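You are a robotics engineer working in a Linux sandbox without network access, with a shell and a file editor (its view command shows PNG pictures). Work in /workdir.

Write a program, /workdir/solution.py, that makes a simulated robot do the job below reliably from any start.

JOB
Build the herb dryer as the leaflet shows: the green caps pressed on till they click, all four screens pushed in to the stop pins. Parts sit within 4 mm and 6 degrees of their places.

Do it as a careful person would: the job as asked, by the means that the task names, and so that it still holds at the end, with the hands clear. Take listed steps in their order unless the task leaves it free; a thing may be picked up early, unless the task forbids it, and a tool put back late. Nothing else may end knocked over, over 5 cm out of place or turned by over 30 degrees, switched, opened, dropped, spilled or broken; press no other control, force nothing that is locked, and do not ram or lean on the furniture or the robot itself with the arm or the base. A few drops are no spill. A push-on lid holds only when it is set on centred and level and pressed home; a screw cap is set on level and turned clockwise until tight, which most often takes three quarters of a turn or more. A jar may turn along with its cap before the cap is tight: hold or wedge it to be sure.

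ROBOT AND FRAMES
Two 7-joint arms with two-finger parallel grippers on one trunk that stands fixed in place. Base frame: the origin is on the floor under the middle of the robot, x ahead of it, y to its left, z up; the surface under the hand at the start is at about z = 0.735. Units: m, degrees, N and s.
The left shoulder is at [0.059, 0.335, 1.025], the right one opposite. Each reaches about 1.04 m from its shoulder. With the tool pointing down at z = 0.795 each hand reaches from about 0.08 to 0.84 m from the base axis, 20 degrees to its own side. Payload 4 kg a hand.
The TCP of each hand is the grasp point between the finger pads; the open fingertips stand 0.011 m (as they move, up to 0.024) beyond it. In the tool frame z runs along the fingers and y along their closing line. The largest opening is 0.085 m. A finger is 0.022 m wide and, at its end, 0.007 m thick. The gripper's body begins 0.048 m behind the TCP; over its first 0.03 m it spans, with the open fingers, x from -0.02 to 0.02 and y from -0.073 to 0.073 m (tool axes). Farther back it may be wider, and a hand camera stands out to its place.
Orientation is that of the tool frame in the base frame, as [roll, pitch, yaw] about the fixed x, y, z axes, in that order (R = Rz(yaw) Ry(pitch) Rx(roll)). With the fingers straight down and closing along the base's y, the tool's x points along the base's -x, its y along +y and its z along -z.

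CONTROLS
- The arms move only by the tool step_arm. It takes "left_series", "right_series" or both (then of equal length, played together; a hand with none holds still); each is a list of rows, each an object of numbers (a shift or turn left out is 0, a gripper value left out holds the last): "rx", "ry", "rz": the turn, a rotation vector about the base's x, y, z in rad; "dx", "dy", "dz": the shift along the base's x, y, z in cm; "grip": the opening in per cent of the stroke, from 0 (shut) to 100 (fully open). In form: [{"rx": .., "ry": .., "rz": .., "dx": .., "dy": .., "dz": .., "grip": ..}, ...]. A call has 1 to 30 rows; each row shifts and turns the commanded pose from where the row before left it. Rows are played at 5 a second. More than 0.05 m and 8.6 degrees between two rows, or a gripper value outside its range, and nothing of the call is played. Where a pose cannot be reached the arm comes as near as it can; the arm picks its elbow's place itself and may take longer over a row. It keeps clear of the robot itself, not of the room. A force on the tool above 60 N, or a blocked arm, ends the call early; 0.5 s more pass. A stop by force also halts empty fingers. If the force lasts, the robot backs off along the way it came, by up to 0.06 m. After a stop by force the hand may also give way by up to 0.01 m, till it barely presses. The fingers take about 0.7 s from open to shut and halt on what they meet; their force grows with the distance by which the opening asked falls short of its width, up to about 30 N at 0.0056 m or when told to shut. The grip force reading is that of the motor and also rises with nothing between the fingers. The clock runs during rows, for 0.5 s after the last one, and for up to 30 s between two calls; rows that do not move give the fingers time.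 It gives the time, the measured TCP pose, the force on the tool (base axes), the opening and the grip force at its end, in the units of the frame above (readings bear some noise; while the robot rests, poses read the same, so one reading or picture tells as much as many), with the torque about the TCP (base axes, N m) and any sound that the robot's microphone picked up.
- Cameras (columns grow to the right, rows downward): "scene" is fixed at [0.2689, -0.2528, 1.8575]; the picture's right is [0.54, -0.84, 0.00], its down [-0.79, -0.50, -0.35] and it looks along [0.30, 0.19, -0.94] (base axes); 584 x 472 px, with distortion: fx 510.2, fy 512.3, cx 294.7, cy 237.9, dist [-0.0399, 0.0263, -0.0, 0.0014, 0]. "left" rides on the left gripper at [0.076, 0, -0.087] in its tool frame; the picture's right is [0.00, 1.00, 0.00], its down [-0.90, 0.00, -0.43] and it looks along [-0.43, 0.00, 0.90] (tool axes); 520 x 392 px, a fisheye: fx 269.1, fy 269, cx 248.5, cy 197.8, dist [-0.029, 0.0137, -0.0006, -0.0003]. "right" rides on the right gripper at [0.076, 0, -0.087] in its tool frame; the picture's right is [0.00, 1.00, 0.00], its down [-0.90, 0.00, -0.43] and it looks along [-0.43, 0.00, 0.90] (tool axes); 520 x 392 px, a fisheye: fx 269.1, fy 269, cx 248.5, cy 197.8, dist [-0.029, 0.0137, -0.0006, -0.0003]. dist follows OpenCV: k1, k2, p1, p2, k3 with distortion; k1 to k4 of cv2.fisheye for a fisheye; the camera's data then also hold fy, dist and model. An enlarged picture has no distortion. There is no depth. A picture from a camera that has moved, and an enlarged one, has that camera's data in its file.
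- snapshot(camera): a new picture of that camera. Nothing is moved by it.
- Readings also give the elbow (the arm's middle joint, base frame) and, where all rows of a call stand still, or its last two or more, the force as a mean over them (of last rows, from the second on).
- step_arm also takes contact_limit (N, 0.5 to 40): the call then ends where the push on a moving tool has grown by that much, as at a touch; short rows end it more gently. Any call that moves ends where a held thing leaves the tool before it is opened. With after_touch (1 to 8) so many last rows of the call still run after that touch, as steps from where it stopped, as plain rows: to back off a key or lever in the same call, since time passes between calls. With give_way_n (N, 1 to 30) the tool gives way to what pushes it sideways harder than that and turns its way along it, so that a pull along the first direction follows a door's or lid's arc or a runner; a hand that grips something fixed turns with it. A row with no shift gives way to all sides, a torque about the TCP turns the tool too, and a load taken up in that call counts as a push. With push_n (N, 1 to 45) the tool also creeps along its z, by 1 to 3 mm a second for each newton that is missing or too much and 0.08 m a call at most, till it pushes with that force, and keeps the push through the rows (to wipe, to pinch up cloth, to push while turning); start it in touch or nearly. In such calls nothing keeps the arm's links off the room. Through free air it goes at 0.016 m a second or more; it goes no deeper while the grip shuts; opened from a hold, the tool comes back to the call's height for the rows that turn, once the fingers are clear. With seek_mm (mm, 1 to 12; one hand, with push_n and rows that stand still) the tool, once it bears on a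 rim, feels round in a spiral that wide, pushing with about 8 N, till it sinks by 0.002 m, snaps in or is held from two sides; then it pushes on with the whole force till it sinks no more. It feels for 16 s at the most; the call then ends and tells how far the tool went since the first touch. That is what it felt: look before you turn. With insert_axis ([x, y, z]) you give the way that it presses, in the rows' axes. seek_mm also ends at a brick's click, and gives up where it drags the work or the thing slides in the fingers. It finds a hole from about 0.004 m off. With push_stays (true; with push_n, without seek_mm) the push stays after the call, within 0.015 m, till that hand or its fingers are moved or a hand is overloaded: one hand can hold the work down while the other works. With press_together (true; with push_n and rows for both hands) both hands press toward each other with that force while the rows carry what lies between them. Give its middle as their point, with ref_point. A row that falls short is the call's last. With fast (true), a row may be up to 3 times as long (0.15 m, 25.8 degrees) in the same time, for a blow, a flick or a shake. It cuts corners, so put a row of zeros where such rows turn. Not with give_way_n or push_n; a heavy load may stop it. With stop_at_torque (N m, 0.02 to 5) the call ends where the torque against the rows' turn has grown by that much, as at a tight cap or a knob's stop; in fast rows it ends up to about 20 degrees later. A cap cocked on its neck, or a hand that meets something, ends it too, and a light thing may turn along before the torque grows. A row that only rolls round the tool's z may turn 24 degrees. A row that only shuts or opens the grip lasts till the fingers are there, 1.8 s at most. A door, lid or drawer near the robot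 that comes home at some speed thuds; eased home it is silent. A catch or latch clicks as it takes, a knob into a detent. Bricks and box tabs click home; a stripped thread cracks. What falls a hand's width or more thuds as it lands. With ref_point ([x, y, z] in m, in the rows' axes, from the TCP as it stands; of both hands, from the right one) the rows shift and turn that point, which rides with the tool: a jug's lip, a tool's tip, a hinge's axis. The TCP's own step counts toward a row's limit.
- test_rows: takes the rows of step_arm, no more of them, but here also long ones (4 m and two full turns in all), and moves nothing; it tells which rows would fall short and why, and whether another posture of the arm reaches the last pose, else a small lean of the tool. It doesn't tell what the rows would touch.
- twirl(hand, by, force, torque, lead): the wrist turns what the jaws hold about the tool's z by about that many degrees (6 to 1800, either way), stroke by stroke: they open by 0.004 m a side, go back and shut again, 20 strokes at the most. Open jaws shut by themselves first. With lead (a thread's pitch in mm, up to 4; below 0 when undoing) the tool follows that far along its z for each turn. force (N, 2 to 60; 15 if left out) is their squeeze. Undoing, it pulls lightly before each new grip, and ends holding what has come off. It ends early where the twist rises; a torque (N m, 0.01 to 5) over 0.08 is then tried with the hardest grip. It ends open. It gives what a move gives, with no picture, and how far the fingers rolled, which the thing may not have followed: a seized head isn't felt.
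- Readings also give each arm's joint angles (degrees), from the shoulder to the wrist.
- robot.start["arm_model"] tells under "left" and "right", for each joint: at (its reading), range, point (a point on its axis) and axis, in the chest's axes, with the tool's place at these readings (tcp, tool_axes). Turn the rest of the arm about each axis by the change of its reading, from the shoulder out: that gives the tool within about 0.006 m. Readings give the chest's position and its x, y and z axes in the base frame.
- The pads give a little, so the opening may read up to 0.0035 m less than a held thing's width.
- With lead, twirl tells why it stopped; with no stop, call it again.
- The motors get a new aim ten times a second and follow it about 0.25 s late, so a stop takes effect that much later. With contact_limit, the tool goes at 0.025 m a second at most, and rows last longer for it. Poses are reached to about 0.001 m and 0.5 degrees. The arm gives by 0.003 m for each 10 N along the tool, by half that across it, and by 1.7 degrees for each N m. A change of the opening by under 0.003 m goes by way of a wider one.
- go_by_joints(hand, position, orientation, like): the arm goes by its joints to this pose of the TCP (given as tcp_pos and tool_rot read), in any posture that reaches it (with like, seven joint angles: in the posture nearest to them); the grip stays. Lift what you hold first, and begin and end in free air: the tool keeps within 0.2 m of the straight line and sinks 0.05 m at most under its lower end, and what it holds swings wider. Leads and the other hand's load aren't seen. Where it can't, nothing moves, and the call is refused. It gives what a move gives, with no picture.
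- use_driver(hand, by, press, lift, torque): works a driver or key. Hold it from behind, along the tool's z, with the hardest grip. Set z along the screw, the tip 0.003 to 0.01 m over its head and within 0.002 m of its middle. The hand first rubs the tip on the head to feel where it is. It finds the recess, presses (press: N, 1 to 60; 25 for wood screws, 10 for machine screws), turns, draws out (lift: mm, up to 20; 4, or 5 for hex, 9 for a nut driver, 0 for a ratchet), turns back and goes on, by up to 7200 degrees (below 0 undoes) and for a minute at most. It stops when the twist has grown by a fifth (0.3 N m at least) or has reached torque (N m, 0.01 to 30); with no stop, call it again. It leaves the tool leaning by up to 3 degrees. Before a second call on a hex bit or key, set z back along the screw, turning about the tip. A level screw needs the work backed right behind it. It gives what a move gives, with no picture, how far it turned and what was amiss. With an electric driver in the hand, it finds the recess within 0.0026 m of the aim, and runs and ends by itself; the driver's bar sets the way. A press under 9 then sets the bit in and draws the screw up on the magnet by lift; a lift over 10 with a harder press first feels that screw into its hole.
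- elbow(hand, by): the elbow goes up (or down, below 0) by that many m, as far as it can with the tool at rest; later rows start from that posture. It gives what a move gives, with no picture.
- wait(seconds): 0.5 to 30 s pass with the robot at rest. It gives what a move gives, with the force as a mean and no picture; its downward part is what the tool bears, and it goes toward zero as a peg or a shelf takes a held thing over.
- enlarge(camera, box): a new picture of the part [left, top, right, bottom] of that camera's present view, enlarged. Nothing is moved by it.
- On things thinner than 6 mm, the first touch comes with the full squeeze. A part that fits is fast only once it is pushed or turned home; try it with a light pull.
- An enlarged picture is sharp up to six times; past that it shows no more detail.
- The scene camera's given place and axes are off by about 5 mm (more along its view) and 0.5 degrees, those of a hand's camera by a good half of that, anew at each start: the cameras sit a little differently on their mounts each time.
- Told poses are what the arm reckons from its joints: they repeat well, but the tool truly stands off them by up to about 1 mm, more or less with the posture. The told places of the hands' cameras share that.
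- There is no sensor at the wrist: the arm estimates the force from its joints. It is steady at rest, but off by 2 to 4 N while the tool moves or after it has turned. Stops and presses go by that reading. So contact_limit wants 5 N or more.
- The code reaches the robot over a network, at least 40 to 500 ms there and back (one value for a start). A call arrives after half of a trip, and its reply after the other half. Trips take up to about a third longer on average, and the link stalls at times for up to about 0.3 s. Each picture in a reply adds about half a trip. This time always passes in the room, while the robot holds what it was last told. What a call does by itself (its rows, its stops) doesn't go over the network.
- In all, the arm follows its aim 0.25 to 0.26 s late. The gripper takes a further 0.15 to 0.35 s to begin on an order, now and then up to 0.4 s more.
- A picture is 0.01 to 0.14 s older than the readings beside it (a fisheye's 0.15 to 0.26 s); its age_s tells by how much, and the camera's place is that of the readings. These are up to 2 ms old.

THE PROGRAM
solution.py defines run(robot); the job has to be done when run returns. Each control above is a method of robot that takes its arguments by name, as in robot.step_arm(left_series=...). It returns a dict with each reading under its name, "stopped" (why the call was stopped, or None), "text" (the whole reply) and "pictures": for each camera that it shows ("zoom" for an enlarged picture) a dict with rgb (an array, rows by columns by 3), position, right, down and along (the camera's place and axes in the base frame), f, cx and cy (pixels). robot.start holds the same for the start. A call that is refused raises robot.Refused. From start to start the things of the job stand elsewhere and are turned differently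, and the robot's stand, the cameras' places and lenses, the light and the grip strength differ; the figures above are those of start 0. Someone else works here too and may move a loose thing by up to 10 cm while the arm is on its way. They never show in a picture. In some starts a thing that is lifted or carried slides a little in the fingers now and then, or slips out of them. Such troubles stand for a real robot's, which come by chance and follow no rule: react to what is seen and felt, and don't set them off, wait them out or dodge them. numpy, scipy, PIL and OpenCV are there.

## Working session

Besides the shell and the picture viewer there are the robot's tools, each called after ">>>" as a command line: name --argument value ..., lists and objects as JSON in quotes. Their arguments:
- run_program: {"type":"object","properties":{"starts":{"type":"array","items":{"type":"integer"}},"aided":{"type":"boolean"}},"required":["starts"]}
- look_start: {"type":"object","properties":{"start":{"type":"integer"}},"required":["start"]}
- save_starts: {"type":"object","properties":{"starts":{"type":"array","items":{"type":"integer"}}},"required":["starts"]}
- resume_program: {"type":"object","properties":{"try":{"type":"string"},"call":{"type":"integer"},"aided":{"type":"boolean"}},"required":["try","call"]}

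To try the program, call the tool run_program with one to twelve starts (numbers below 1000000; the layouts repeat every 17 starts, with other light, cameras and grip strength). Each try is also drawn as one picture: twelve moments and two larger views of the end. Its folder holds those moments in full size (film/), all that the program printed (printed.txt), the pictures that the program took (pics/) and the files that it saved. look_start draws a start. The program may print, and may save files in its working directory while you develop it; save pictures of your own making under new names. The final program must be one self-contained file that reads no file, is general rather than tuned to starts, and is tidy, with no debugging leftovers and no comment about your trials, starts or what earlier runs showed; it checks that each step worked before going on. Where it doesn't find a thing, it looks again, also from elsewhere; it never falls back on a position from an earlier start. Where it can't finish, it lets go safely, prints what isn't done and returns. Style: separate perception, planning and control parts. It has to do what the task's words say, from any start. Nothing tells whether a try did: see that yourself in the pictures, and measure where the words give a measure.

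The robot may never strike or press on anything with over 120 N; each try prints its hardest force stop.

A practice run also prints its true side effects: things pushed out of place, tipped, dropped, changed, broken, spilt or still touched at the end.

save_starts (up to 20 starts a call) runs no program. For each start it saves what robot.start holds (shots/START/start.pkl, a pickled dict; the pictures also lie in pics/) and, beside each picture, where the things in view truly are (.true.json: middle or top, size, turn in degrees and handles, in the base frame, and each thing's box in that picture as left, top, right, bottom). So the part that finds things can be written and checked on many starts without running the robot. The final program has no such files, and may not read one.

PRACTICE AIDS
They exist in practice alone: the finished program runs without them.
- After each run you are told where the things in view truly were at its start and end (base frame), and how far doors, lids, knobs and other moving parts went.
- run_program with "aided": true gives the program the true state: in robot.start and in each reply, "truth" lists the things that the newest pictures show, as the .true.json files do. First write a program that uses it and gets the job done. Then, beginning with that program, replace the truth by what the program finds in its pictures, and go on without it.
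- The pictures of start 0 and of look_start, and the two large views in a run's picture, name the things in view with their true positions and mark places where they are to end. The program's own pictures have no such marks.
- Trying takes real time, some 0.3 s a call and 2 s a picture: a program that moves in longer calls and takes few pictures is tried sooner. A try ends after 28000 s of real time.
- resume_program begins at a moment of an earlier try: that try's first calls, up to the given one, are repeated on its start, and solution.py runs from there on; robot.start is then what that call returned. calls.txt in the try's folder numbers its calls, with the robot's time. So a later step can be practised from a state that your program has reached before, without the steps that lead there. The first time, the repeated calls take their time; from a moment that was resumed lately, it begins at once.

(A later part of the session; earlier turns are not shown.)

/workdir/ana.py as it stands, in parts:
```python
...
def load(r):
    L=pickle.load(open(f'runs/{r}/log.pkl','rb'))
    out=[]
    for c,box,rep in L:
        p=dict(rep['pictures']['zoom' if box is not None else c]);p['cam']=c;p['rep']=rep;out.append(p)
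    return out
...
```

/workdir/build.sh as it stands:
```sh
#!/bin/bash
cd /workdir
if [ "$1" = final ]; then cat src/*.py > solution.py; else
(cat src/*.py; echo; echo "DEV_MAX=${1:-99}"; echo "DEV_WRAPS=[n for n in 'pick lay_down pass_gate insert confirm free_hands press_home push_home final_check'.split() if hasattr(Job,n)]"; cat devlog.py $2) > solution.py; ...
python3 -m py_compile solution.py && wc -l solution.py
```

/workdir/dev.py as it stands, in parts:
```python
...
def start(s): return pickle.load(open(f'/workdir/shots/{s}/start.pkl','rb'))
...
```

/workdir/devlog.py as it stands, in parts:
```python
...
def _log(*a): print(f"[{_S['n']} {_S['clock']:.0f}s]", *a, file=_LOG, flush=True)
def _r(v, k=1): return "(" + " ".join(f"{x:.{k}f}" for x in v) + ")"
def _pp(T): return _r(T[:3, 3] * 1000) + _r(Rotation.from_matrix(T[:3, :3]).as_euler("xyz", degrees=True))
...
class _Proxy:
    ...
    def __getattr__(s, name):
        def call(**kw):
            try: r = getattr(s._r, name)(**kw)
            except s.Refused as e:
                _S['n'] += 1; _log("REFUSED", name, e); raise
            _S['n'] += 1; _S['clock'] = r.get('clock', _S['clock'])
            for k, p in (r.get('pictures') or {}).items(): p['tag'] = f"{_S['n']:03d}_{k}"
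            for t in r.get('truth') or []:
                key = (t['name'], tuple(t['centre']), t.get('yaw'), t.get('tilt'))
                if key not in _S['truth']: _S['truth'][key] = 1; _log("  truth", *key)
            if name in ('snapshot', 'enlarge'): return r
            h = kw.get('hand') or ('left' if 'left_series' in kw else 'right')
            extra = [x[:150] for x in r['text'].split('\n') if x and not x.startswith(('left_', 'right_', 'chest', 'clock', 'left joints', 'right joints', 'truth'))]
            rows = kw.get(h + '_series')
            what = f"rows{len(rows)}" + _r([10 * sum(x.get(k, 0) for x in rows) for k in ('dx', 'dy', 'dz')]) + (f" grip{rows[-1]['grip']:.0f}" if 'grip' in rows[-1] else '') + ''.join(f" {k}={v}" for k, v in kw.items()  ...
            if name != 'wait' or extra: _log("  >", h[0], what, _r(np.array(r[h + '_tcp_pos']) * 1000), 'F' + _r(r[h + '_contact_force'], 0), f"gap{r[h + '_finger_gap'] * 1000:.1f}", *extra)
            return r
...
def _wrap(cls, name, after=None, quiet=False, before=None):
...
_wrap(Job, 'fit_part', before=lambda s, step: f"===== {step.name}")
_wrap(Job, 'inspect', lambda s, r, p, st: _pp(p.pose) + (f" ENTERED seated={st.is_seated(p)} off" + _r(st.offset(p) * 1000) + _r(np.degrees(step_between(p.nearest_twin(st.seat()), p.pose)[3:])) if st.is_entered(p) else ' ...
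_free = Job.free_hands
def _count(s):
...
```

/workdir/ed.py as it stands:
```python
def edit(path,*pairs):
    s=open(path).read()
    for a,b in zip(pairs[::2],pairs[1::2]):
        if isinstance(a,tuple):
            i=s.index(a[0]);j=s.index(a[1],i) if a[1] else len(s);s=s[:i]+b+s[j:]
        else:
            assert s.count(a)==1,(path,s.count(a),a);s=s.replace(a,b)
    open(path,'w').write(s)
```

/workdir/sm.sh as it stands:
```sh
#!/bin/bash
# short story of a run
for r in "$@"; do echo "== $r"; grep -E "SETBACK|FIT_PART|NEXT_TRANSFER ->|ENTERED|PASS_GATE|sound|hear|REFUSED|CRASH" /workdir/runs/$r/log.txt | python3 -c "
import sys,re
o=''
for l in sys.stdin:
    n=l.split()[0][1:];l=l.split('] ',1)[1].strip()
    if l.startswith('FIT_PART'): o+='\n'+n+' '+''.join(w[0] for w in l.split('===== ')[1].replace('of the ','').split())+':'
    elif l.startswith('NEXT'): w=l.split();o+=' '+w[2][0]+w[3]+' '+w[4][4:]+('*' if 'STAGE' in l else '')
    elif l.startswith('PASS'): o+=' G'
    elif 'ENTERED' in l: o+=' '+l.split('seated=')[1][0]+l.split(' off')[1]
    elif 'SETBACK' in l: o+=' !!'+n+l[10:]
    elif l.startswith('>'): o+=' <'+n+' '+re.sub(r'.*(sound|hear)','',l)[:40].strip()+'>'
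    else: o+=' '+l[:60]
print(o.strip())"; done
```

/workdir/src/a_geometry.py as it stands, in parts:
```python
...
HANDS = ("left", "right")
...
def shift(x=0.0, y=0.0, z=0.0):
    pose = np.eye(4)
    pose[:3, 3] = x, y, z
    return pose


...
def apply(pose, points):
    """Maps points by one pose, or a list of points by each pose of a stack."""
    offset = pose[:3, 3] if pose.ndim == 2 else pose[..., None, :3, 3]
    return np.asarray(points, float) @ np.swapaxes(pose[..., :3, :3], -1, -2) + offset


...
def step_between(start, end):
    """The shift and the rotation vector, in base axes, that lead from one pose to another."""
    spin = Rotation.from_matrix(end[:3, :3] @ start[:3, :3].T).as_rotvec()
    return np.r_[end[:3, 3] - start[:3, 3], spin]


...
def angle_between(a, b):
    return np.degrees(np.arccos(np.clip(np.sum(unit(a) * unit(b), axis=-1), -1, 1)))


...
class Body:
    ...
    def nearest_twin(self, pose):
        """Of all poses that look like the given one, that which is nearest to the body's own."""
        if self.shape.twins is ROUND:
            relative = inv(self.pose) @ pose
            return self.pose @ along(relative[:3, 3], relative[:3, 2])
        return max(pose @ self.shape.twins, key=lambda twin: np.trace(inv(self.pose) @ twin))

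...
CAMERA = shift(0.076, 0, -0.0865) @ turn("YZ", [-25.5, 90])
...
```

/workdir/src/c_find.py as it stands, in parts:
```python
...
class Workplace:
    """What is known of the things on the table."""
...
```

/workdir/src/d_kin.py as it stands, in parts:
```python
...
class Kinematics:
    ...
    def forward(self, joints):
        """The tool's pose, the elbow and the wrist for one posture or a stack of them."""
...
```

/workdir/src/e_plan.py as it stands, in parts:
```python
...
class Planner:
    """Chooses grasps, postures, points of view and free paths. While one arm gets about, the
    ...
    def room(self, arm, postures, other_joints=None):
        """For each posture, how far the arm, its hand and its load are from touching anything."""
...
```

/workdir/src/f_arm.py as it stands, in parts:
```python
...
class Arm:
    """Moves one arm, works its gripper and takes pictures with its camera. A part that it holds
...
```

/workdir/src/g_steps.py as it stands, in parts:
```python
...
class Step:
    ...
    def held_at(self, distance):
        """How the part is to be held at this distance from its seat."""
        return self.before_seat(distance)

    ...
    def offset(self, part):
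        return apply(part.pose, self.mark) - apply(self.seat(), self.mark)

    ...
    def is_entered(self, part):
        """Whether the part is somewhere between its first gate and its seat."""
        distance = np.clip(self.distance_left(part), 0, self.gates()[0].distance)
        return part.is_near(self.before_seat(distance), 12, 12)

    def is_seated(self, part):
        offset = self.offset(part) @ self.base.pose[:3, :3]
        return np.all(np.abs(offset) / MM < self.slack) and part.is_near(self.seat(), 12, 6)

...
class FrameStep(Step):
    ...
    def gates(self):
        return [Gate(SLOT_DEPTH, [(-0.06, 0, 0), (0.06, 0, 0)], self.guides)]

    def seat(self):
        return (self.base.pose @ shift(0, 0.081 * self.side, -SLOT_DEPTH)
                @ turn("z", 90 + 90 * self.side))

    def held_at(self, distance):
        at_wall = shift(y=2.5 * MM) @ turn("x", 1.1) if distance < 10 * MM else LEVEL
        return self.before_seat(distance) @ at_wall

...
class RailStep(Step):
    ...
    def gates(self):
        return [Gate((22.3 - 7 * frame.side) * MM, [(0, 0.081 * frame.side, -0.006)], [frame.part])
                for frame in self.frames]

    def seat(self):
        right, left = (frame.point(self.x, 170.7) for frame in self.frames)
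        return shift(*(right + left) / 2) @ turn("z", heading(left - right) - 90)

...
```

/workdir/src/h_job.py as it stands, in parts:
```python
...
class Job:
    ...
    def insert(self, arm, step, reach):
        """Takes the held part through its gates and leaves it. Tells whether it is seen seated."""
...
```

```bash
cd /workdir && python3 - <<'E'
from ed import edit
edit('devlog.py',
"""_S['n'] += 1; _log("REFUSED", name, e); raise""",
"""_S['n'] += 1; _log("REFUSED", name, e, kw if name == 'go_by_joints' else '', _S.get('joints')); raise""",
"""            if name in ('snapshot', 'enlarge'): return r
""",
"""            if 'left_joint angles' in r: _S['joints'] = (r['left_joint angles'], r['right_joint angles'])
            if name in ('snapshot', 'enlarge'):
                for x in r['text'].split('\\n'):
                    if 'heard' in x: _log("  >", name, x[:100])
                return r
""",
"""_wrap(Job, 'inspect', lambda s, r, p, st: _pp(p.pose) + (f" ENTERED seated={st.is_seated(p)} off" + _r(st.offset(p) * 1000) + _r(np.degrees(step_between(p.nearest_twin(st.seat()), p.pose)[3:])) if st.is_entered(p) else ''), True)
""",
"""_wrap(Job, 'inspect', lambda s, r, p, st: _pp(p.pose), True)
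_wrap(Job, 'measure_entered', lambda s, r, p, st, *a: f"seen={r} " + _pp(p.pose) + f" ENTERED seated={st.is_seated(p)} off" + _r(st.offset(p) * 1000) + _r(np.degrees(step_between(p.nearest_twin(st.seat()), p.pose)[3:])) + ('' if r else 'UNSEEN'))
_wrap(Workplace, 'line_up', lambda s, r, *a: ' '.join('None' if t is None else _r(t[:3, 3] * 1000) for t in r), True)
_wrap(Job, 'post_watcher', lambda s, r, arm, st, *a: f"{len(r)} angle {angle_between(*[apply(x.pose @ CAMERA, np.zeros(3)) - apply(st.held_at(st.gates()[0].distance), st.gates()[0].lead).mean(0) for x in s.arms]):.0f}")
""")
E
./build.sh 3
```

```text
2200 solution.py
```

>>> run_program --starts '[0,2,6,8]' --aided true

```text
start 0: the program ran to its end; ended at 503 s after 192 calls; force stops 0; side effects: none; picture: runs/010_start0/film.png
truly, at the start (base frame, m): side frame middle [0.631, 0.25, 0.837], turned -90.0 degrees; top rail middle [0.501, -0.084, 0.75], turned -90.0 degrees; stop pin middle [0.517, 0.257, 0.839], turned -90.0 degrees; side frame middle [0.631, -0.417, 0.837], turned 90.0 degrees; top rail middle [0.446, -0.084, 0.75], turned -90.0 degrees; stop pin middle [0.515, -0.425, 0.839], turned -90.0 degrees; gauze screen middle [0.484, 0.131, 0.752], turned -90.0 degrees; gauze screen middle [0.468, -0.283, 0.752], turned 9.0 degrees; gauze screen middle [0.638, 0.131, 0.752], turned -90.0 degrees; gauze screen middle [0.638, -0.299, 0.752], turned -90.0 degrees; green cap middle [0.574, 0.289, 0.753], turned 154.0 degrees; green cap middle [0.563, -0.517, 0.744], turned 58.0 degrees; green cap middle [0.703, 0.354, 0.744], turned 142.0 degrees; green cap middle [0.41, -0.546, 0.744], turned -94.0 degrees; dryer work board middle [0.561, -0.084, 0.762], turned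 -90.0 degrees; dryer base middle [0.621, -0.084, 0.757], turned -90.0 degrees
truly, at the end (base frame, m): side frame middle [0.631, 0.25, 0.837], turned -90.0 degrees; top rail middle [0.501, -0.084, 0.75], turned -90.0 degrees; stop pin middle [0.517, 0.257, 0.839], turned -90.0 degrees; side frame middle [0.631, -0.417, 0.837], turned 90.0 degrees; top rail middle [0.446, -0.084, 0.75], turned -90.0 degrees; stop pin middle [0.515, -0.425, 0.839], turned -90.0 degrees; gauze screen middle [0.484, 0.131, 0.752], turned -90.0 degrees; gauze screen middle [0.468, -0.283, 0.752], turned 9.0 degrees; gauze screen middle [0.638, 0.131, 0.752], turned -90.0 degrees; gauze screen middle [0.638, -0.299, 0.752], turned -90.0 degrees; green cap middle [0.574, 0.289, 0.753], turned 154.0 degrees; green cap middle [0.563, -0.517, 0.744], turned 58.0 degrees; green cap middle [0.703, 0.354, 0.744], turned 142.0 degrees; green cap middle [0.41, -0.546, 0.744], turned -94.0 degrees
right side frame: the side frame is not where it was
right side frame: the side frame is not where it was
right side frame: no grasp brings the side frame to its place
right side frame: no grasp brings the side frame to its place
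Traceback (most recent call last):
  File "solution.py", line 2198, in run
    try: _run(_Proxy(robot))
         ~~~~^^^^^^^^^^^^^^^
  File "solution.py", line 2110, in run
    job.run()
    ~~~~~~~^^
  File "solution.py", line 1746, in run
    self.complete(step)
    ~~~~~~~~~~~~~^^^^^^
  File "solution.py", line 1753, in complete
    self.free_hands()
    ~~~~~~~~~~~~~~~^^
  File "solution.py", line 2168, in f
    try: r = real(s, *a, **k)
             ~~~~^^^^^^^^^^^^
  File "solution.py", line 2189, in _count
    if _S['setbacks'] > DEV_MAX: raise RuntimeError('too many setbacks')
                                 ^^^^^^^^^^^^^^^^^^^^^^^^^^^^^^^^^^^^^^^
RuntimeError: too many setbacks

calls 192 clock 502 real 647 cpu 165

start 2: the program ran to its end; ended at 652 s after 224 calls; force stops 0; side effects: none; picture: runs/010_start2/film.png
truly, at the start (base frame, m): side frame middle [0.681, 0.349, 0.837], turned -90.0 degrees; top rail middle [0.451, 0.004, 0.745], turned -90.0 degrees; stop pin middle [0.567, 0.357, 0.839], turned -90.0 degrees; side frame middle [0.681, -0.317, 0.837], turned 90.0 degrees; top rail middle [0.496, 0.016, 0.75], turned -90.0 degrees; stop pin middle [0.565, -0.325, 0.839], turned -90.0 degrees; gauze screen middle [0.534, 0.231, 0.752], turned -90.0 degrees; gauze screen middle [0.534, -0.199, 0.752], turned -90.0 degrees; gauze screen middle [0.723, 0.23, 0.752], turned -151.0 degrees; gauze screen middle [0.716, -0.207, 0.752], turned 8.0 degrees; green cap middle [0.668, 0.506, 0.744], turned -170.0 degrees; green cap middle [0.705, -0.374, 0.753], turned -138.0 degrees; green cap middle [0.707, 0.468, 0.744], turned 89.0 degrees; green cap middle [0.622, -0.475, 0.744], turned -94.0 degrees; dryer work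 board middle [0.611, 0.016, 0.762], turned -90.0 degrees; dryer base middle [0.671, 0.016, 0.757], turned -90.0 degrees
truly, at the end (base frame, m): side frame middle [0.681, 0.349, 0.837], turned -90.0 degrees; top rail middle [0.451, 0.004, 0.745], turned -90.0 degrees; stop pin middle [0.567, 0.357, 0.839], turned -90.0 degrees; side frame middle [0.681, -0.317, 0.837], turned 90.0 degrees; top rail middle [0.496, 0.016, 0.75], turned -90.0 degrees; stop pin middle [0.565, -0.325, 0.839], turned -90.0 degrees; gauze screen middle [0.534, 0.231, 0.752], turned -90.0 degrees; gauze screen middle [0.534, -0.199, 0.752], turned -90.0 degrees; gauze screen middle [0.723, 0.23, 0.752], turned -151.0 degrees; gauze screen middle [0.716, -0.207, 0.752], turned 8.0 degrees; green cap middle [0.668, 0.506, 0.744], turned -170.0 degrees; green cap middle [0.705, -0.374, 0.753], turned -138.0 degrees; green cap middle [0.707, 0.468, 0.744], turned 89.0 degrees; green cap middle [0.622, -0.475, 0.744], turned -94.0 degrees
right side frame: the side frame is not where it was
right side frame: no grasp brings the side frame to its place
right side frame: no grasp brings the side frame to its place
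right side frame: no grasp brings the side frame to its place
Traceback (most recent call last):
  File "solution.py", line 2198, in run
    try: _run(_Proxy(robot))
         ~~~~^^^^^^^^^^^^^^^
  File "solution.py", line 2110, in run
    job.run()
    ~~~~~~~^^
  File "solution.py", line 1746, in run
    self.complete(step)
    ~~~~~~~~~~~~~^^^^^^
  File "solution.py", line 1753, in complete
    self.free_hands()
    ~~~~~~~~~~~~~~~^^
  File "solution.py", line 2168, in f
    try: r = real(s, *a, **k)
             ~~~~^^^^^^^^^^^^
  File "solution.py", line 2189, in _count
    if _S['setbacks'] > DEV_MAX: raise RuntimeError('too many setbacks')
                                 ^^^^^^^^^^^^^^^^^^^^^^^^^^^^^^^^^^^^^^^
RuntimeError: too many setbacks

calls 224 clock 651 real 1243 cpu 667

start 6: the program ran to its end; ended at 1501 s after 885 calls; force stops 0; side effects: none; picture: runs/010_start6/film.png
truly, at the start (base frame, m): side frame middle [0.531, 0.349, 0.837], turned -90.0 degrees; top rail middle [0.401, 0.016, 0.75], turned -90.0 degrees; stop pin middle [0.417, 0.357, 0.839], turned -90.0 degrees; side frame middle [0.531, -0.317, 0.837], turned 90.0 degrees; top rail middle [0.346, 0.016, 0.75], turned -90.0 degrees; stop pin middle [0.415, -0.325, 0.839], turned -90.0 degrees; gauze screen middle [0.384, 0.231, 0.752], turned -90.0 degrees; gauze screen middle [0.384, -0.199, 0.752], turned -90.0 degrees; gauze screen middle [0.538, 0.231, 0.752], turned -90.0 degrees; gauze screen middle [0.538, -0.199, 0.752], turned -90.0 degrees; green cap middle [0.502, 0.458, 0.744], turned -127.0 degrees; green cap middle [0.362, -0.489, 0.744], turned -9.0 degrees; green cap middle [0.313, 0.129, 0.753], turned -179.0 degrees; green cap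 middle [0.313, -0.361, 0.753], turned 84.0 degrees; dryer base middle [0.521, 0.016, 0.757], turned -90.0 degrees; dryer work board middle [0.461, 0.016, 0.762], turned -90.0 degrees
truly, at the end (base frame, m): side frame middle [0.522, 0.092, 0.845], turned -90.0 degrees; top rail middle [0.57, 0.017, 0.923], turned -90.0 degrees; stop pin middle [0.571, 0.053, 0.85], turned 180.0 degrees; side frame middle [0.522, -0.06, 0.845], turned 90.0 degrees; top rail middle [0.474, 0.016, 0.923], turned -90.0 degrees; stop pin middle [0.571, -0.019, 0.85], turned 58.0 degrees; gauze screen middle [0.506, 0.017, 0.852], turned -90.0 degrees; gauze screen middle [0.506, 0.016, 0.884], turned -90.0 degrees; gauze screen middle [0.505, 0.016, 0.788], turned -90.0 degrees; gauze screen middle [0.505, 0.017, 0.82], turned -90.0 degrees; green cap middle [0.57, 0.097, 0.938], turned 156.0 degrees; green cap middle [0.474, 0.097, 0.938], turned 50.0 degrees; green cap middle [0.57, -0.064, 0.938], turned 120.0 degrees; green cap middle [0.474, -0.064, 0.938], turned 92.0 degrees
The herb dryer is built.
calls 885 clock 1501 real 2202 cpu 296

start 8: the program ran to its end; ended at 212 s after 82 calls; force stops 0; side effects: none; picture: runs/010_start8/film.png
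truly, at the start (base frame, m): side frame middle [0.531, 0.199, 0.837], turned -90.0 degrees; top rail middle [0.401, -0.134, 0.75], turned -90.0 degrees; stop pin middle [0.417, 0.207, 0.839], turned -90.0 degrees; side frame middle [0.531, -0.468, 0.837], turned 90.0 degrees; top rail middle [0.291, -0.172, 0.741], turned -88.0 degrees; stop pin middle [0.415, -0.475, 0.839], turned -90.0 degrees; gauze screen middle [0.384, 0.081, 0.752], turned -90.0 degrees; gauze screen middle [0.384, -0.349, 0.752], turned -90.0 degrees; gauze screen middle [0.538, 0.081, 0.752], turned -90.0 degrees; gauze screen middle [0.538, -0.349, 0.752], turned -90.0 degrees; green cap middle [0.315, 0.187, 0.753], turned -86.0 degrees; green cap middle [0.522, -0.547, 0.744], turned -5.0 degrees; green cap middle [0.341, 0.331, 0.744], turned 94.0 degrees; green cap middle [0.286, -0.302, 0.744], turned 25.0 degrees; dryer base middle [0.521, -0.134, 0.757], turned -90.0 degrees; dryer work board middle [0.461, -0.134, 0.762], turned -90.0 degrees
truly, at the end (base frame, m): side frame middle [0.531, 0.199, 0.837], turned -90.0 degrees; top rail middle [0.401, -0.134, 0.75], turned -90.0 degrees; stop pin middle [0.417, 0.207, 0.839], turned -90.0 degrees; side frame middle [0.531, -0.468, 0.837], turned 90.0 degrees; top rail middle [0.291, -0.172, 0.741], turned -88.0 degrees; stop pin middle [0.415, -0.475, 0.839], turned -90.0 degrees; gauze screen middle [0.384, 0.081, 0.752], turned -90.0 degrees; gauze screen middle [0.384, -0.349, 0.752], turned -90.0 degrees; gauze screen middle [0.538, 0.081, 0.752], turned -90.0 degrees; gauze screen middle [0.538, -0.349, 0.752], turned -90.0 degrees; green cap middle [0.315, 0.187, 0.753], turned -86.0 degrees; green cap middle [0.522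, -0.547, 0.744], turned -5.0 degrees; green cap middle [0.341, 0.331, 0.744], turned 94.0 degrees; green cap middle [0.286, -0.302, 0.744], turned 25.0 degrees
right side frame: the left arm was stopped: stopped (left hand): the arm was blocked (upper arm on something outside); the commanded pose is now the measured one
right side frame: the left arm was stopped: stopped (left hand): the arm was blocked (upper arm on something outside); the commanded pose is now the measured one
right side frame: the left arm was stopped: stopped (left hand): the arm was blocked (upper arm on something outside); the commanded pose is now the measured one
right side frame: the left arm was stopped: stopped (left hand): the arm was blocked (upper arm on something outside); the commanded pose is now the measured one
Traceback (most recent call last):
  File "solution.py", line 2198, in run
    try: _run(_Proxy(robot))
         ~~~~^^^^^^^^^^^^^^^
  File "solution.py", line 2110, in run
    job.run()
    ~~~~~~~^^
  File "solution.py", line 1746, in run
    self.complete(step)
    ~~~~~~~~~~~~~^^^^^^
  File "solution.py", line 1753, in complete
    self.free_hands()
    ~~~~~~~~~~~~~~~^^
  File "solution.py", line 2168, in f
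    try: r = real(s, *a, **k)
             ~~~~^^^^^^^^^^^^
  File "solution.py", line 2189, in _count
    if _S['setbacks'] > DEV_MAX: raise RuntimeError('too many setbacks')
                                 ^^^^^^^^^^^^^^^^^^^^^^^^^^^^^^^^^^^^^^^
RuntimeError: too many setbacks

calls 82 clock 212 real 286 cpu 53
```

```bash
cd /workdir && ./sm.sh 010_start6; echo; grep -n "FIT_PART" runs/010_start0/log.txt | head -2; python3 lg.py 010_start0 0 75 'truth|fit #' | cut -c1-230 | tail -22
```

```text
== 010_start6

110:[75 183s] FIT_PART ===== right side frame
152:[105 265s] FIT_PART ===== right side frame
39 r J (558.5 -53.4 984.3) F(0 -1 0) gap85.2
40 r J (592.8 -1.7 1065.7) F(0 -2 0) gap85.2
43 r J (613.1 -241.2 1070.0) F(-1 0 0) gap85.2
46 r J (592.8 -572.3 1065.3) F(-1 -2 -1) gap85.2
49 r J (518.0 -511.1 1166.1) F(-2 -4 2) gap85.2
50 r J (396.7 -510.5 1197.9) F(-1 -5 1) gap85.2
51 r J (300.0 -523.2 1079.7) F(-1 -6 0) gap85.2
52 l J (391.8 338.6 1165.0) F(1 3 0) gap85.2
53 l J (509.9 332.3 1148.0) F(0 1 0) gap85.2
54 l J (612.9 384.5 1069.8) F(-1 0 0) gap85.2
57 l J (719.9 -16.9 1053.1) F(2 1 -2) gap85.2
60 l J (745.3 262.8 1062.8) F(1 2 -1) gap85.2
63 l J (490.6 196.0 1071.0) F(0 0 0) gap85.2
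66 l J (400.8 273.5 1134.7) F(1 1 1) gap85.2
67 l J (300.1 356.6 1079.3) F(1 2 0) gap85.2
68 r J (505.5 -461.6 1191.8) F(-2 -6 0) gap85.2
69 r J (718.6 -431.9 1053.6) F(-2 -5 1) gap85.2
72 r J (598.8 -414.0 1087.3) F(-1 -4 1) gap85.2
73 r J (482.6 -391.5 1070.4) F(0 -2 0) gap85.2
75 SURVEY -missing [] leaflet (787.2 -175.6 742.7)(-0.6 30.9 -5.2) frame(630 -417 839) frame(631 249 838) pin(514 -425 842) pin(517 258 839) screen(637 131 752) screen(484 131 752) screen(638 -299 752) rail(446 -84 751) rail(500 -
75 FIT_PART ===== right frame
75 INSPECT Traceback (most recent call last):
  File "<string>", line 9, in <module>
    elif 'ENTERED' in l: o+=' '+l.split('seated=')[1][0]+l.split(' off')[1]
                                ~~~~~~~~~~~~~~~~~~^^^
IndexError: list index out of range
```

```bash
cd /workdir && python3 lg.py 010_start8 30 75 'truth|fit #' | cut -c1-250 | tail -32
```

```text
51 l J (516.6 321.0 1071.3) F(-2 0 -1) gap85.3 hardest press of base, trunk or arm so far: 49 N
52 r wait (299.3 -571.9 1081.5) F(6 0 -7) gap85.3 hardest press of base, trunk or arm so far: 49 N
53 SURVEY -missing [] leaflet (712.8 -55.6 742.8)(-0.3 31.6 -1.1) frame(529 -468 839) frame(530 198 838) pin(414 -475 841) pin(417 206 841) screen(537 79 752) screen(383 79 753) screen(537 -350 753) screen(383 -349 754) rail(400 -135 751) cap(284 -30
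53 FIT_PART ===== right frame
53 INSPECT 
54 l J (399.0 288.9 1142.8) F(-1 2 -1) gap85.3 hardest press of base, trunk or arm so far: 49 N
55 l J (303.4 307.2 1080.1) F(0 3 -2) gap85.3 the left upper arm leant on something, up to 72 N hardest press of base, trunk or arm so far: 68 N stops so far: 1 stopped (left hand): the arm was blocked (upper arm on something outside); the commanded 
55 SETBACK in inspect the left arm was stopped: stopped (left hand): the arm was blocked (upper arm on something outside); the commanded pose is now the measured one
55 FREE_HANDS 
55 SURVEY 
56 l J (422.5 155.4 1168.5) F(-2 3 -1) gap85.3 hardest press of base, trunk or arm so far: 68 N stops so far: 1
57 l J (520.5 -4.8 1072.0) F(-2 1 -2) gap85.3 hardest press of base, trunk or arm so far: 68 N stops so far: 1
58 r wait (299.4 -572.0 1081.4) F(6 2 -7) gap85.3 hardest press of base, trunk or arm so far: 68 N stops so far: 1
60 l J (516.2 321.1 1071.8) F(0 0 -2) gap85.3 hardest press of base, trunk or arm so far: 68 N stops so far: 1
61 r wait (299.4 -572.1 1081.4) F(5 2 -7) gap85.3 hardest press of base, trunk or arm so far: 68 N stops so far: 1
63 l J (398.9 288.6 1142.8) F(0 5 0) gap85.3 hardest press of base, trunk or arm so far: 68 N stops so far: 1
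64 l J (303.7 307.3 1080.3) F(-2 3 -1) gap85.3 the left upper arm leant on something, up to 59 N hardest press of base, trunk or arm so far: 68 N stops so far: 2 stopped (left hand): the arm was blocked (upper arm on something outside); the commanded
64 SETBACK in survey the left arm was stopped: stopped (left hand): the arm was blocked (upper arm on something outside); the commanded pose is now the measured one
64 FREE_HANDS 
64 SURVEY 
65 l J (423.1 156.7 1169.1) F(-4 2 0) gap85.3 hardest press of base, trunk or arm so far: 68 N stops so far: 2
66 l J (520.5 -4.7 1072.0) F(-2 1 -2) gap85.3 hardest press of base, trunk or arm so far: 68 N stops so far: 2
67 r wait (299.4 -572.1 1081.4) F(4 1 -8) gap85.3 hardest press of base, trunk or arm so far: 68 N stops so far: 2
69 l J (515.9 320.9 1071.9) F(-3 -1 -3) gap85.3 hardest press of base, trunk or arm so far: 68 N stops so far: 2
70 r wait (299.5 -572.0 1081.4) F(6 1 -7) gap85.3 hardest press of base, trunk or arm so far: 68 N stops so far: 2
72 l J (398.4 289.1 1142.5) F(2 3 -2) gap85.3 hardest press of base, trunk or arm so far: 68 N stops so far: 2
73 l J (303.1 307.4 1079.6) F(-3 4 -2) gap85.3 the left upper arm leant on something, up to 64 N hardest press of base, trunk or arm so far: 68 N stops so far: 3 stopped (left hand): the arm was blocked (upper arm on something outside); the commanded
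73 SETBACK in survey the left arm was stopped: stopped (left hand): the arm was blocked (upper arm on something outside); the commanded pose is now the measured one
73 FREE_HANDS 
73 SURVEY 
74 l J (422.4 156.0 1168.6) F(-2 2 -1) gap85.3 hardest press of base, trunk or arm so far: 68 N stops so far: 3
75 l J (520.6 -4.4 1071.8) F(-5 1 -1) gap85.3 hardest press of base, trunk or arm so far: 68 N stops so far: 3
```

```bash
cd /workdir && sed -i "s/elif 'ENTERED' in l:/elif 'MEASURE_ENTERED' in l and 'seated=' not in l: pass\n    elif 'ENTERED' in l:/" sm.sh && ./sm.sh 010_start6; grep -E "leant|hardest" runs/010_start8/log.txt | head -3 | cut -c1-260; python3 lg.py 010_start8 1 30 'truth|fit #' | cut -c1-200; grep -l -E "leant|hardest" runs/*/log.txt; ls runs/010_start8/film | head -20
```

```text
== 010_start6
55 rsf: r1/0>0/0 462 G T(0.1 0.5 0.7)(0.1 -0.0 0.0)
111 lsf: l1/0>0/0 462 G T(0.3 0.1 0.8)(1.5 -0.1 -0.3)
168 rr: l0/-90>0/-90 210 G G T(0.4 0.5 -0.6)(-0.1 -0.6 -0.2)
233 fr: l15v/-90>15v/-90 168 G G T(0.3 0.1 -0.7)(-0.1 -0.9 0.2)
297 rcrr: r0/180>0/120 287 G T(0.5 -0.1 -0.7)(-1.1 -0.5 0.0) T(-0.8 0.1 -0.6)(0.3 -0.9 0.0)
366 lcrr: l0/-60>0/-135 287 G T(-0.0 0.1 -0.2)(1.0 -1.3 -0.0) T(-0.3 0.2 -0.7)(0.1 -0.4 0.0)
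435 rcfr: r15v/-45>15v/-45 264 G <480 d: snap> T(0.1 0.2 -0.6)(-0.1 0.2 0.0)
487 lcfr: r0/-165>0/-105 287 G <524 d: snap> T(0.3 0.2 -0.2)(0.3 0.0 0.0)
531 rsp: r14^/-134>15^/15 224 G G T(0.4 -0.6 -0.4)(0.3 -0.4 -0.0)
595 lsp: l14^/91>15^/0 224 G G T(-0.1 1.2 -0.7)(0.2 0.0 0.0)
658 s1: r30v/-180>30v/-180 169 G T(1.2 -0.2 -0.6)(-0.3 -0.0 0.0)
710 s2: r15^/0>15^/0 118 G T(2.7 1.0 0.1)(0.0 0.1 -0.0)
764 s3: r15^/0>15^/0 247 G T(2.4 0.4 0.2)(0.2 0.2 0.1)
822 s4: l30^/0>30^/0 244 G T(2.1 0.0 0.1)(-0.2 -0.3 -0.2)
[20 49s]   > l go_by_joints (301.5 299.0 1077.6) F(1 4 -1) gap85.3 the left upper arm leant on something, up to 50 N hardest press of base, trunk or arm so far: 48 N
[21 52s]   > r go_by_joints (431.8 -378.3 1093.2) F(5 1 -8) gap85.3 the left upper arm leant on something, up to 45 N hardest press of base, trunk or arm so far: 48 N
[22 54s]   > r go_by_joints (482.2 -192.5 946.3) F(6 2 -6) gap85.3 the left upper arm leant on something, up to 43 N hardest press of base, trunk or arm so far: 48 N
1 r J (460.3 -348.5 1105.3) F(3 -1 -1) gap85.3
2 r J (385.9 -469.2 1177.2) F(5 0 -3) gap85.3
3 r J (300.3 -577.0 1079.8) F(6 1 -6) gap85.3
4 l J (534.9 -91.2 951.0) F(-2 3 -2) gap85.3
7 l J (569.8 5.0 883.5) F(0 6 -5) gap85.3
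10 l J (449.8 -34.3 836.0) F(-1 2 -2) gap85.3
11 l J (408.5 -164.8 919.1) F(-5 -3 1) gap85.3
14 l J (506.9 -201.9 1032.9) F(-7 -6 1) gap85.3
15 l J (433.8 -84.1 929.9) F(-5 -7 -2) gap85.3
17 CALIBRATE -left mount (1.3 1.0 4.9)(0.1 -0.2 0.1) base (520.9 -134.6 769.5)(0 0 0.1)
17 CALIBRATE 
18 l J (582.5 47.6 1154.2) F(-7 -6 0) gap85.3
19 l J (523.0 280.7 1152.4) F(-2 -2 1) gap85.3
20 l J (301.5 299.0 1077.6) F(1 4 -1) gap85.3 the left upper arm leant on something, up to 50 N hardest press of base, trunk or arm so far: 48 N
21 r J (431.8 -378.3 1093.2) F(5 1 -8) gap85.3 the left upper arm leant on something, up to 45 N hardest press of base, trunk or arm so far: 48 N
22 r J (482.2 -192.5 946.3) F(6 2 -6) gap85.3 the left upper arm leant on something, up to 43 N hardest press of base, trunk or arm so far: 48 N
23 r wait (482.1 -192.8 947.1) F(4 2 -6) gap85.3 the left upper arm leant on something, up to 42 N hardest press of base, trunk or arm so far: 48 N
25 r J (463.8 -247.8 912.0) F(5 5 -8) gap85.3 the left upper arm leant on something, up to 47 N hardest press of base, trunk or arm so far: 48 N
26 r wait (463.8 -247.7 912.2) F(5 4 -8) gap85.3 the left upper arm leant on something, up to 40 N hardest press of base, trunk or arm so far: 48 N
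28 r J (444.8 -152.9 913.5) F(5 2 -6) gap85.3 the left upper arm leant on something, up to 42 N hardest press of base, trunk or arm so far: 48 N
29 r J (517.2 -36.8 930.4) F(0 -3 -1) gap85.3 the left upper arm leant on something, up to 42 N hardest press of base, trunk or arm so far: 48 N
30 r wait (517.1 -37.0 930.5) F(1 -4 0) gap85.3 the left upper arm leant on something, up to 41 N hardest press of base, trunk or arm so far: 48 N
runs/010_start8/log.txt
00_0s.png
01_14s.png
02_29s.png
03_49s.png
04_60s.png
05_73s.png
06_89s.png
07_104s.png
08_148s.png
09_178s.png
10_198s.png
11_212s.png
```

View /workdir/runs/010_start8/film.png

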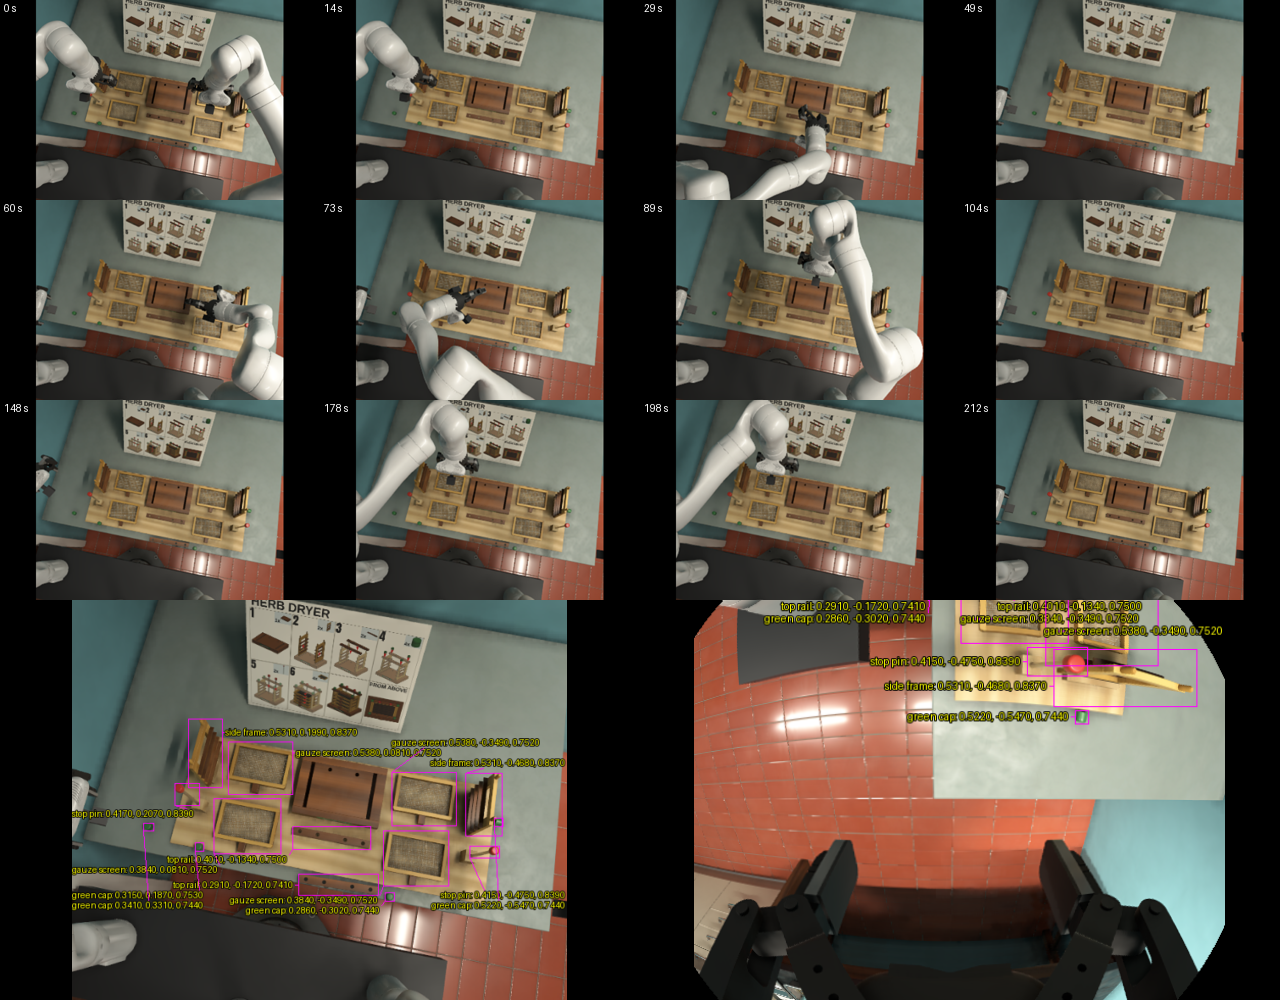

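```bash
cd /workdir && cat dev.py | head -40; sed -n 19,22p runs/010_start8/calls.txt | cut -c1-600; cat > /tmp/a.py <<'E'
import sys; sys.path.insert(0,'/workdir')
import pickle, numpy as np
exec(''.join(open(f).read() for f in sorted(__import__('glob').glob('/workdir/src/*.py'))))
s=pickle.load(open('/workdir/shots/8/start.pkl','rb'))
class R: start=s
arms=[Arm(R,h) for h in HANDS]; arms[0].other,arms[1].other=arms[::-1]
for y in (-.134,-.084,.016,.066):
    pl=Workplace(shift(.521,y,.77)); P=Planner(pl,arms)
    for a in arms:
        j=P.parking[a]; t,e,w=a.kinematics.forward(j); print(y,a.hand,j.round(),e.round(3),w.round(3),P.room(a,j[None]))
E
python3 /tmp/a.py
```

```text
import glob,time
from ana import *
for f in sorted(glob.glob('/workdir/src/*.py')): exec(compile(open(f).read(),f,'exec'))
def told(p):
    T=np.eye(4);T[:3,:3]=Rotation.from_matrix(np.array([p['right'],p['down'],p['along']]).T).as_matrix();T[:3,3]=p['position'];return T
FAR=Body(CAP,shift(9,9,9))
def draw(view,bodies,others=(),s=2,gamma=0.7,text=''):
    im=(255*(view.rgb[...,::-1]/255)**gamma).astype(np.uint8);im=cv2.resize(im,None,fx=s,fy=s,interpolation=cv2.INTER_CUBIC)
    for b in bodies:
        pr=EdgeProbes(b,[view],[o for o in others if o is not b],0.001)
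        if not len(pr.points): continue
        o,st=pr.nearest_edges();ok=(st>0.3)&(np.abs(o)<2.5*np.hypot(0.4*pr.pixel,0.00012))
        for u,k in zip((view.project(pr.points)+0.5)*s-0.5,ok): cv2.circle(im,tuple(int(round(a*16)) for a in u),16,(0,255,0) if k else (0,0,255),-1,cv2.LINE_AA,4)
    cv2.putText(im,text,(5,25),0,0.7,(0,255,255),2)
    return im
def pp(T): return f"{np.round(T[:3,3]*1000,2)} {np.round(Rotation.from_matrix(T[:3,:3]).as_euler('xyz',degrees=True),2)}"
import json
def truth_bodies(things):
    out=[]
    for t in things:
        c=np.array(t['centre']);P=shift(*c)@turn('z',t['yaw']+90);n=t['name']
        if n=='dryer base': b=Body(BASE,P@shift(0,0,0.013))
        elif n=='gauze screen': b=Body(SCREEN,P@shift(0.012,0,-0.008))
        elif n=='top rail': b=Body(RAIL,P@turn('y',-t['tilt']))
        elif n=='green cap': b=Body(CAP,P@turn('y',t['tilt']))
        elif n=='stop pin': b=Body(PIN,P@shift(0,0,-0.0955))
        elif n=='side frame': b=Body(FRAME,P@turn('z',180)@shift(0,-0.0067,-0.093)@turn('x',-1.28))
        else: continue
        b.tilt=t['tilt'];out.append(b)
    return out
def truth(s):
    T={}
    for c in ['scene','left','right']:
        for t in json.load(open(f'/workdir/shots/{s%17}/pics/000_{c}.true.json'))['things']: T[(t['name'],tuple(t['centre']))]=t
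    return truth_bodies([T[k] for k in sorted(T)])
def start(s): return pickle.load(open(f'/workdir/shots/{s}/start.pkl','rb'))
def start_views(s):
    st=start(s)
    return [View(st['pictures'][h],told(st['pictures'][h]),Body(gripper(0.085),shift(*st[h+'_tcp_pos'])@turn('xyz',st[h+'_tool_rot'])),wood_tint(st['pictures'][h]['rgb'])) for h in HANDS]
19 46.1 s go_by_joints
20 48.9 s go_by_joints
21 52.1 s go_by_joints
22 54.5 s go_by_joints
-0.134 left [ 70. -16.  47. 109.  12.  82.  65.] [0.02  0.443 1.43 ] [0.3   0.306 1.389] [-0.0223373]
-0.134 right [ 69. -14.  99.  96.  14.  82. 118.] [ 0.023 -0.432  1.433] [ 0.3   -0.574  1.389] [0.05]
-0.084 left [ 57. -16.  47. 109.  12.  82.  77.] [-0.002  0.433  1.43 ] [0.3   0.356 1.389] [0.03819499]
-0.084 right [ 58. -13.  81. 101.  13.  82. 111.] [ 0.007 -0.418  1.434] [ 0.3   -0.524  1.389] [0.05]
0.016 left [ 49. -14.  60. 106.  13.  82.  99.] [-0.009  0.414  1.433] [0.3   0.456 1.389] [0.05]
0.016 right [ 49. -15.  54. 107.  12.  82.  92.] [-0.012 -0.417  1.431] [ 0.3   -0.424  1.389] [0.05]
0.066 left [ 54. -14.  75. 102.  13.  82. 108.] [0.002 0.415 1.434] [0.3   0.506 1.389] [0.05]
0.066 right [ 54. -16.  48. 108.  12.  82.  81.] [-0.007 -0.428  1.43 ] [ 0.3   -0.374  1.389] [0.05]
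```

```bash
cd /workdir && python3 lg.py 010_start0 30 58 'truth' | cut -c1-200 | grep -v "fit\|^3[0-7] " | head -5;  grep -n -E "SETBACK|FIT_PART|SURVEY" runs/010_start0/log.txt | cut -c1-200; python3 lg.py 010_start0 76 90 'XX' | cut -c1-200
```

```text
38 #7 base s0.94 (619.3 -82.1 770.6)(-0.3 -0.2 0) d(-2.5 1.5 2.9)(-0.3 -0.2 -0.3)
38 #8 base s0.94 (620.9 -84.9 770.1)(0 0.5 0.3) d(-0.9 -1.2 2.3)(0 0.5 0)
38 #9 base s0.97 (618.4 -81.8 770.2)(-0.4 -0.1 0) d(-3.4 1.7 2.5)(-0.4 -0.1 -0.3)
38 #10 base s0.98 (617.9 -84.8 770.1)(0.2 -0.2 0.3) d(-3.8 -1.1 2.4)(0.2 -0.2 0.1)
38 CALIBRATE -right mount (0.9 2.7 2.6)(0.4 -0.1 0.1) base (619.6 -83.4 769.0)(0 0 -0.1)
53:[38 82s] SURVEY 
109:[75 183s] SURVEY -> missing [] leaflet (787.2 -175.6 742.7)(-0.6 30.9 -5.2) frame(630 -417 839) frame(631 249 838) pin(514 -425 842) pin(517 258 839) screen(637 131 752) screen(484 131 752) screen
110:[75 183s] FIT_PART ===== right side frame
123:[86 228s] SETBACK in pick the side frame is not where it was
125:[86 228s] SURVEY 
151:[105 265s] SURVEY -> missing [] leaflet (787.2 -175.6 742.7)(-0.6 30.9 -5.2) frame(630 -417 838) frame(631 249 837) pin(514 -424 842) pin(516 253 839) screen(638 131 752) screen(483 131 753) scree
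152:[105 265s] FIT_PART ===== right side frame
169:[120 301s] SETBACK in pick the side frame is not where it was
171:[120 301s] SURVEY 
226:[158 403s] SURVEY -> missing [] leaflet (787.2 -175.6 742.7)(-0.6 30.9 -5.2) frame(630 -417 838) frame(631 249 837) pin(514 -425 842) pin(517 257 839) screen(637 131 752) screen(484 131 752) scree
227:[158 403s] FIT_PART ===== right side frame
237:[167 446s] SETBACK in next_transfer no grasp brings the side frame to its place
239:[167 446s] SURVEY 
262:[183 480s] SURVEY -> missing [] leaflet (787.2 -175.6 742.7)(-0.6 30.9 -5.2) frame(630 -417 838) frame(631 249 837) pin(514 -423 841) pin(517 257 839) screen(638 131 752) screen(484 131 752) scree
263:[183 480s] FIT_PART ===== right side frame
273:[192 502s] SETBACK in next_transfer no grasp brings the side frame to its place
76 r J (583.5 -466.4 1002.2) F(-1 -2 1) gap85.2
79 r J (609.9 -435.2 1023.9) F(-2 -4 2) gap85.2
80 r J (629.6 -397.3 1014.2) F(-2 -4 1) gap85.2
82 #46 frame s0.89 (631.1 -423.0 744.4)(-1.2 0.1 -0.1) d(1.6 0.5 -1.3)(0 -0.1 0)
82 INSPECT -(631.1 -423.0 744.4)(-1.2 0.1 -0.1)
82 NEXT_TRANSFER 
82 NEXT_TRANSFER -right 1/-0>0/0 area462 cost4.8 (0 0 164.1)(180.0 0 0)
82 PICK 
83 r rows1(0 0 0) grip29 (629.7 -397.2 1014.2) F(-3 -4 2) gap24.9
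84 r J (631.6 -418.0 953.1) F(-3 -6 0) gap24.9
86 #47 frame s0.90 (631.2 -423.3 744.4)(-1.3 0.1 -0.1) d(0 -0.1 0)(-0.1 0 0)
86 SETBACK in pick the frame is not where it was
86 FREE_HANDS 
86 SURVEY 
87 r J (651.7 -207.3 1037.0) F(-2 -6 1) gap24.9
88 r J (592.8 -1.6 1066.3) F(-1 -3 0) gap24.9
89 r rows1(0 0 0) grip100 (593.2 -1.8 1065.5) F(-1 -2 0) gap85.2
```

```bash
cd /workdir && grep -E "SETBACK|INSPECT ->|SURVEY ->" runs/010_start2/log.txt | cut -c1-420 | head -8;  grep -E "INSPECT ->|SURVEY ->" runs/010_start0/log.txt | cut -c1-420 | tail -4; cat state.py t10.py
```

```text
[81 190s] SURVEY -> missing ['side frame', 'screen', 'green cap'] leaflet (891.0 73.3 740.7)(-0.2 30.5 -4.1) frame(690 -314 832) pin(576 -325 833) pin(565 356 834) screen(721 229 744) screen(532 238 743) screen(721 -205 747) rail(449 4 736) cap(712 -371 747) cap(665 503 740) rail(454 26 749)
[88 231s] INSPECT -> (681.7 -322.7 742.8)(-0.7 -0.2 -0.1)
[93 243s] SETBACK in pick the side frame is not where it was
[129 332s] SURVEY -> missing ['side frame', 'green cap'] leaflet (891.0 73.3 740.7)(-0.2 30.5 -4.1) pin(565 355 834) screen(721 229 744) screen(532 238 743) screen(724 -207 744) cap(666 504 740) rail(454 26 749) frame(679 348 831) screen(542 -200 742) cap(705 466 738) pin(574 -322 831) cap(715 -373 741) rail(499 16 739)
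[140 384s] INSPECT -> (678.6 354.7 736.8)(-1.3 -0.1 179.9)
[140 384s] SETBACK in next_transfer no grasp brings the side frame to its place
[175 475s] SURVEY -> missing ['side frame', 'green cap'] leaflet (891.0 73.3 740.7)(-0.2 30.5 -4.1) pin(565 356 834) screen(721 228 743) screen(532 238 743) screen(725 -207 743) cap(665 503 740) frame(679 347 831) screen(542 -199 742) cap(706 466 738) cap(715 -373 739) pin(574 -322 831) rail(454 5 727) rail(454 3 750)
[182 518s] INSPECT -> (678.6 354.7 737.0)(-1.3 -0.1 179.9)
[158 403s] SURVEY -> missing [] leaflet (787.2 -175.6 742.7)(-0.6 30.9 -5.2) frame(630 -417 838) frame(631 249 837) pin(514 -425 842) pin(517 257 839) screen(637 131 752) screen(484 131 752) screen(638 -299 751) rail(445 -83 751) rail(500 -84 749) cap(574 289 754) cap(702 354 744) cap(562 -516 747) cap(409 -545 746) screen(467 -282 752)
[167 446s] INSPECT -> (630.5 256.6 743.9)(-1.3 0.0 -179.9)
[183 480s] SURVEY -> missing [] leaflet (787.2 -175.6 742.7)(-0.6 30.9 -5.2) frame(630 -417 838) frame(631 249 837) pin(514 -423 841) pin(517 257 839) screen(638 131 752) screen(484 131 752) screen(638 -299 752) rail(446 -84 751) rail(501 -84 750) cap(573 288 754) cap(702 354 744) cap(562 -516 747) cap(409 -545 746) screen(466 -283 751)
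[192 502s] INSPECT -> (630.5 256.6 744.0)(-1.2 -0.0 -179.9)
from fake import *
def state(n,upto):
    Bs=truth(n);robot=Fake(n);job=Job(robot);job.set_base(Bs[0].pose);w=job.place
    try: w.leaflet=Body(LEAFLET,pickle.load(open(f'/tmp/leaf{n}.pkl','rb')))
    except Exception: pass
    w.loose=Bs[1:];job.steps=assembly_steps(w.base)
    for st in job.steps[:upto]:
        p=job.choose_part(st);p.pose=st.seat();w.loose.remove(p);w.fitted.append(p);st.part=p
    return job
from state import *
n,k=int(sys.argv[1]),int(sys.argv[2])
job=state(n,k);st=job.steps[k];part=job.choose_part(st);P=job.planner
print(pp(part.pose),'near',[(b.shape.name,round(float(b.distance(part.surface,0.05).min()*1000))) for b in job.place.bodies(part) if b.distance(part.surface,0.05).min()<0.04])
way=st.way
goal=Station(P,part,st.seat(),way);src=Station(P,part,part.pose,job.way_out(part,st))
for g in grasps_of(part.shape):
    o=[]
    for arm in job.arms:
        a=src.reach(arm,g);b=goal.reach(arm,g)
        j,c=goal._postures(arm,g)
        o+=[a and round(float(a.cost),1),b and round(float(b.cost),1),int(np.isfinite(c.min(1,initial=np.inf)).sum())]
    if o[1] or o[4] if sys.argv[3]=='g' else o[0] or o[3]: print(pp(g.pose),g.area,g.sight,o)
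```

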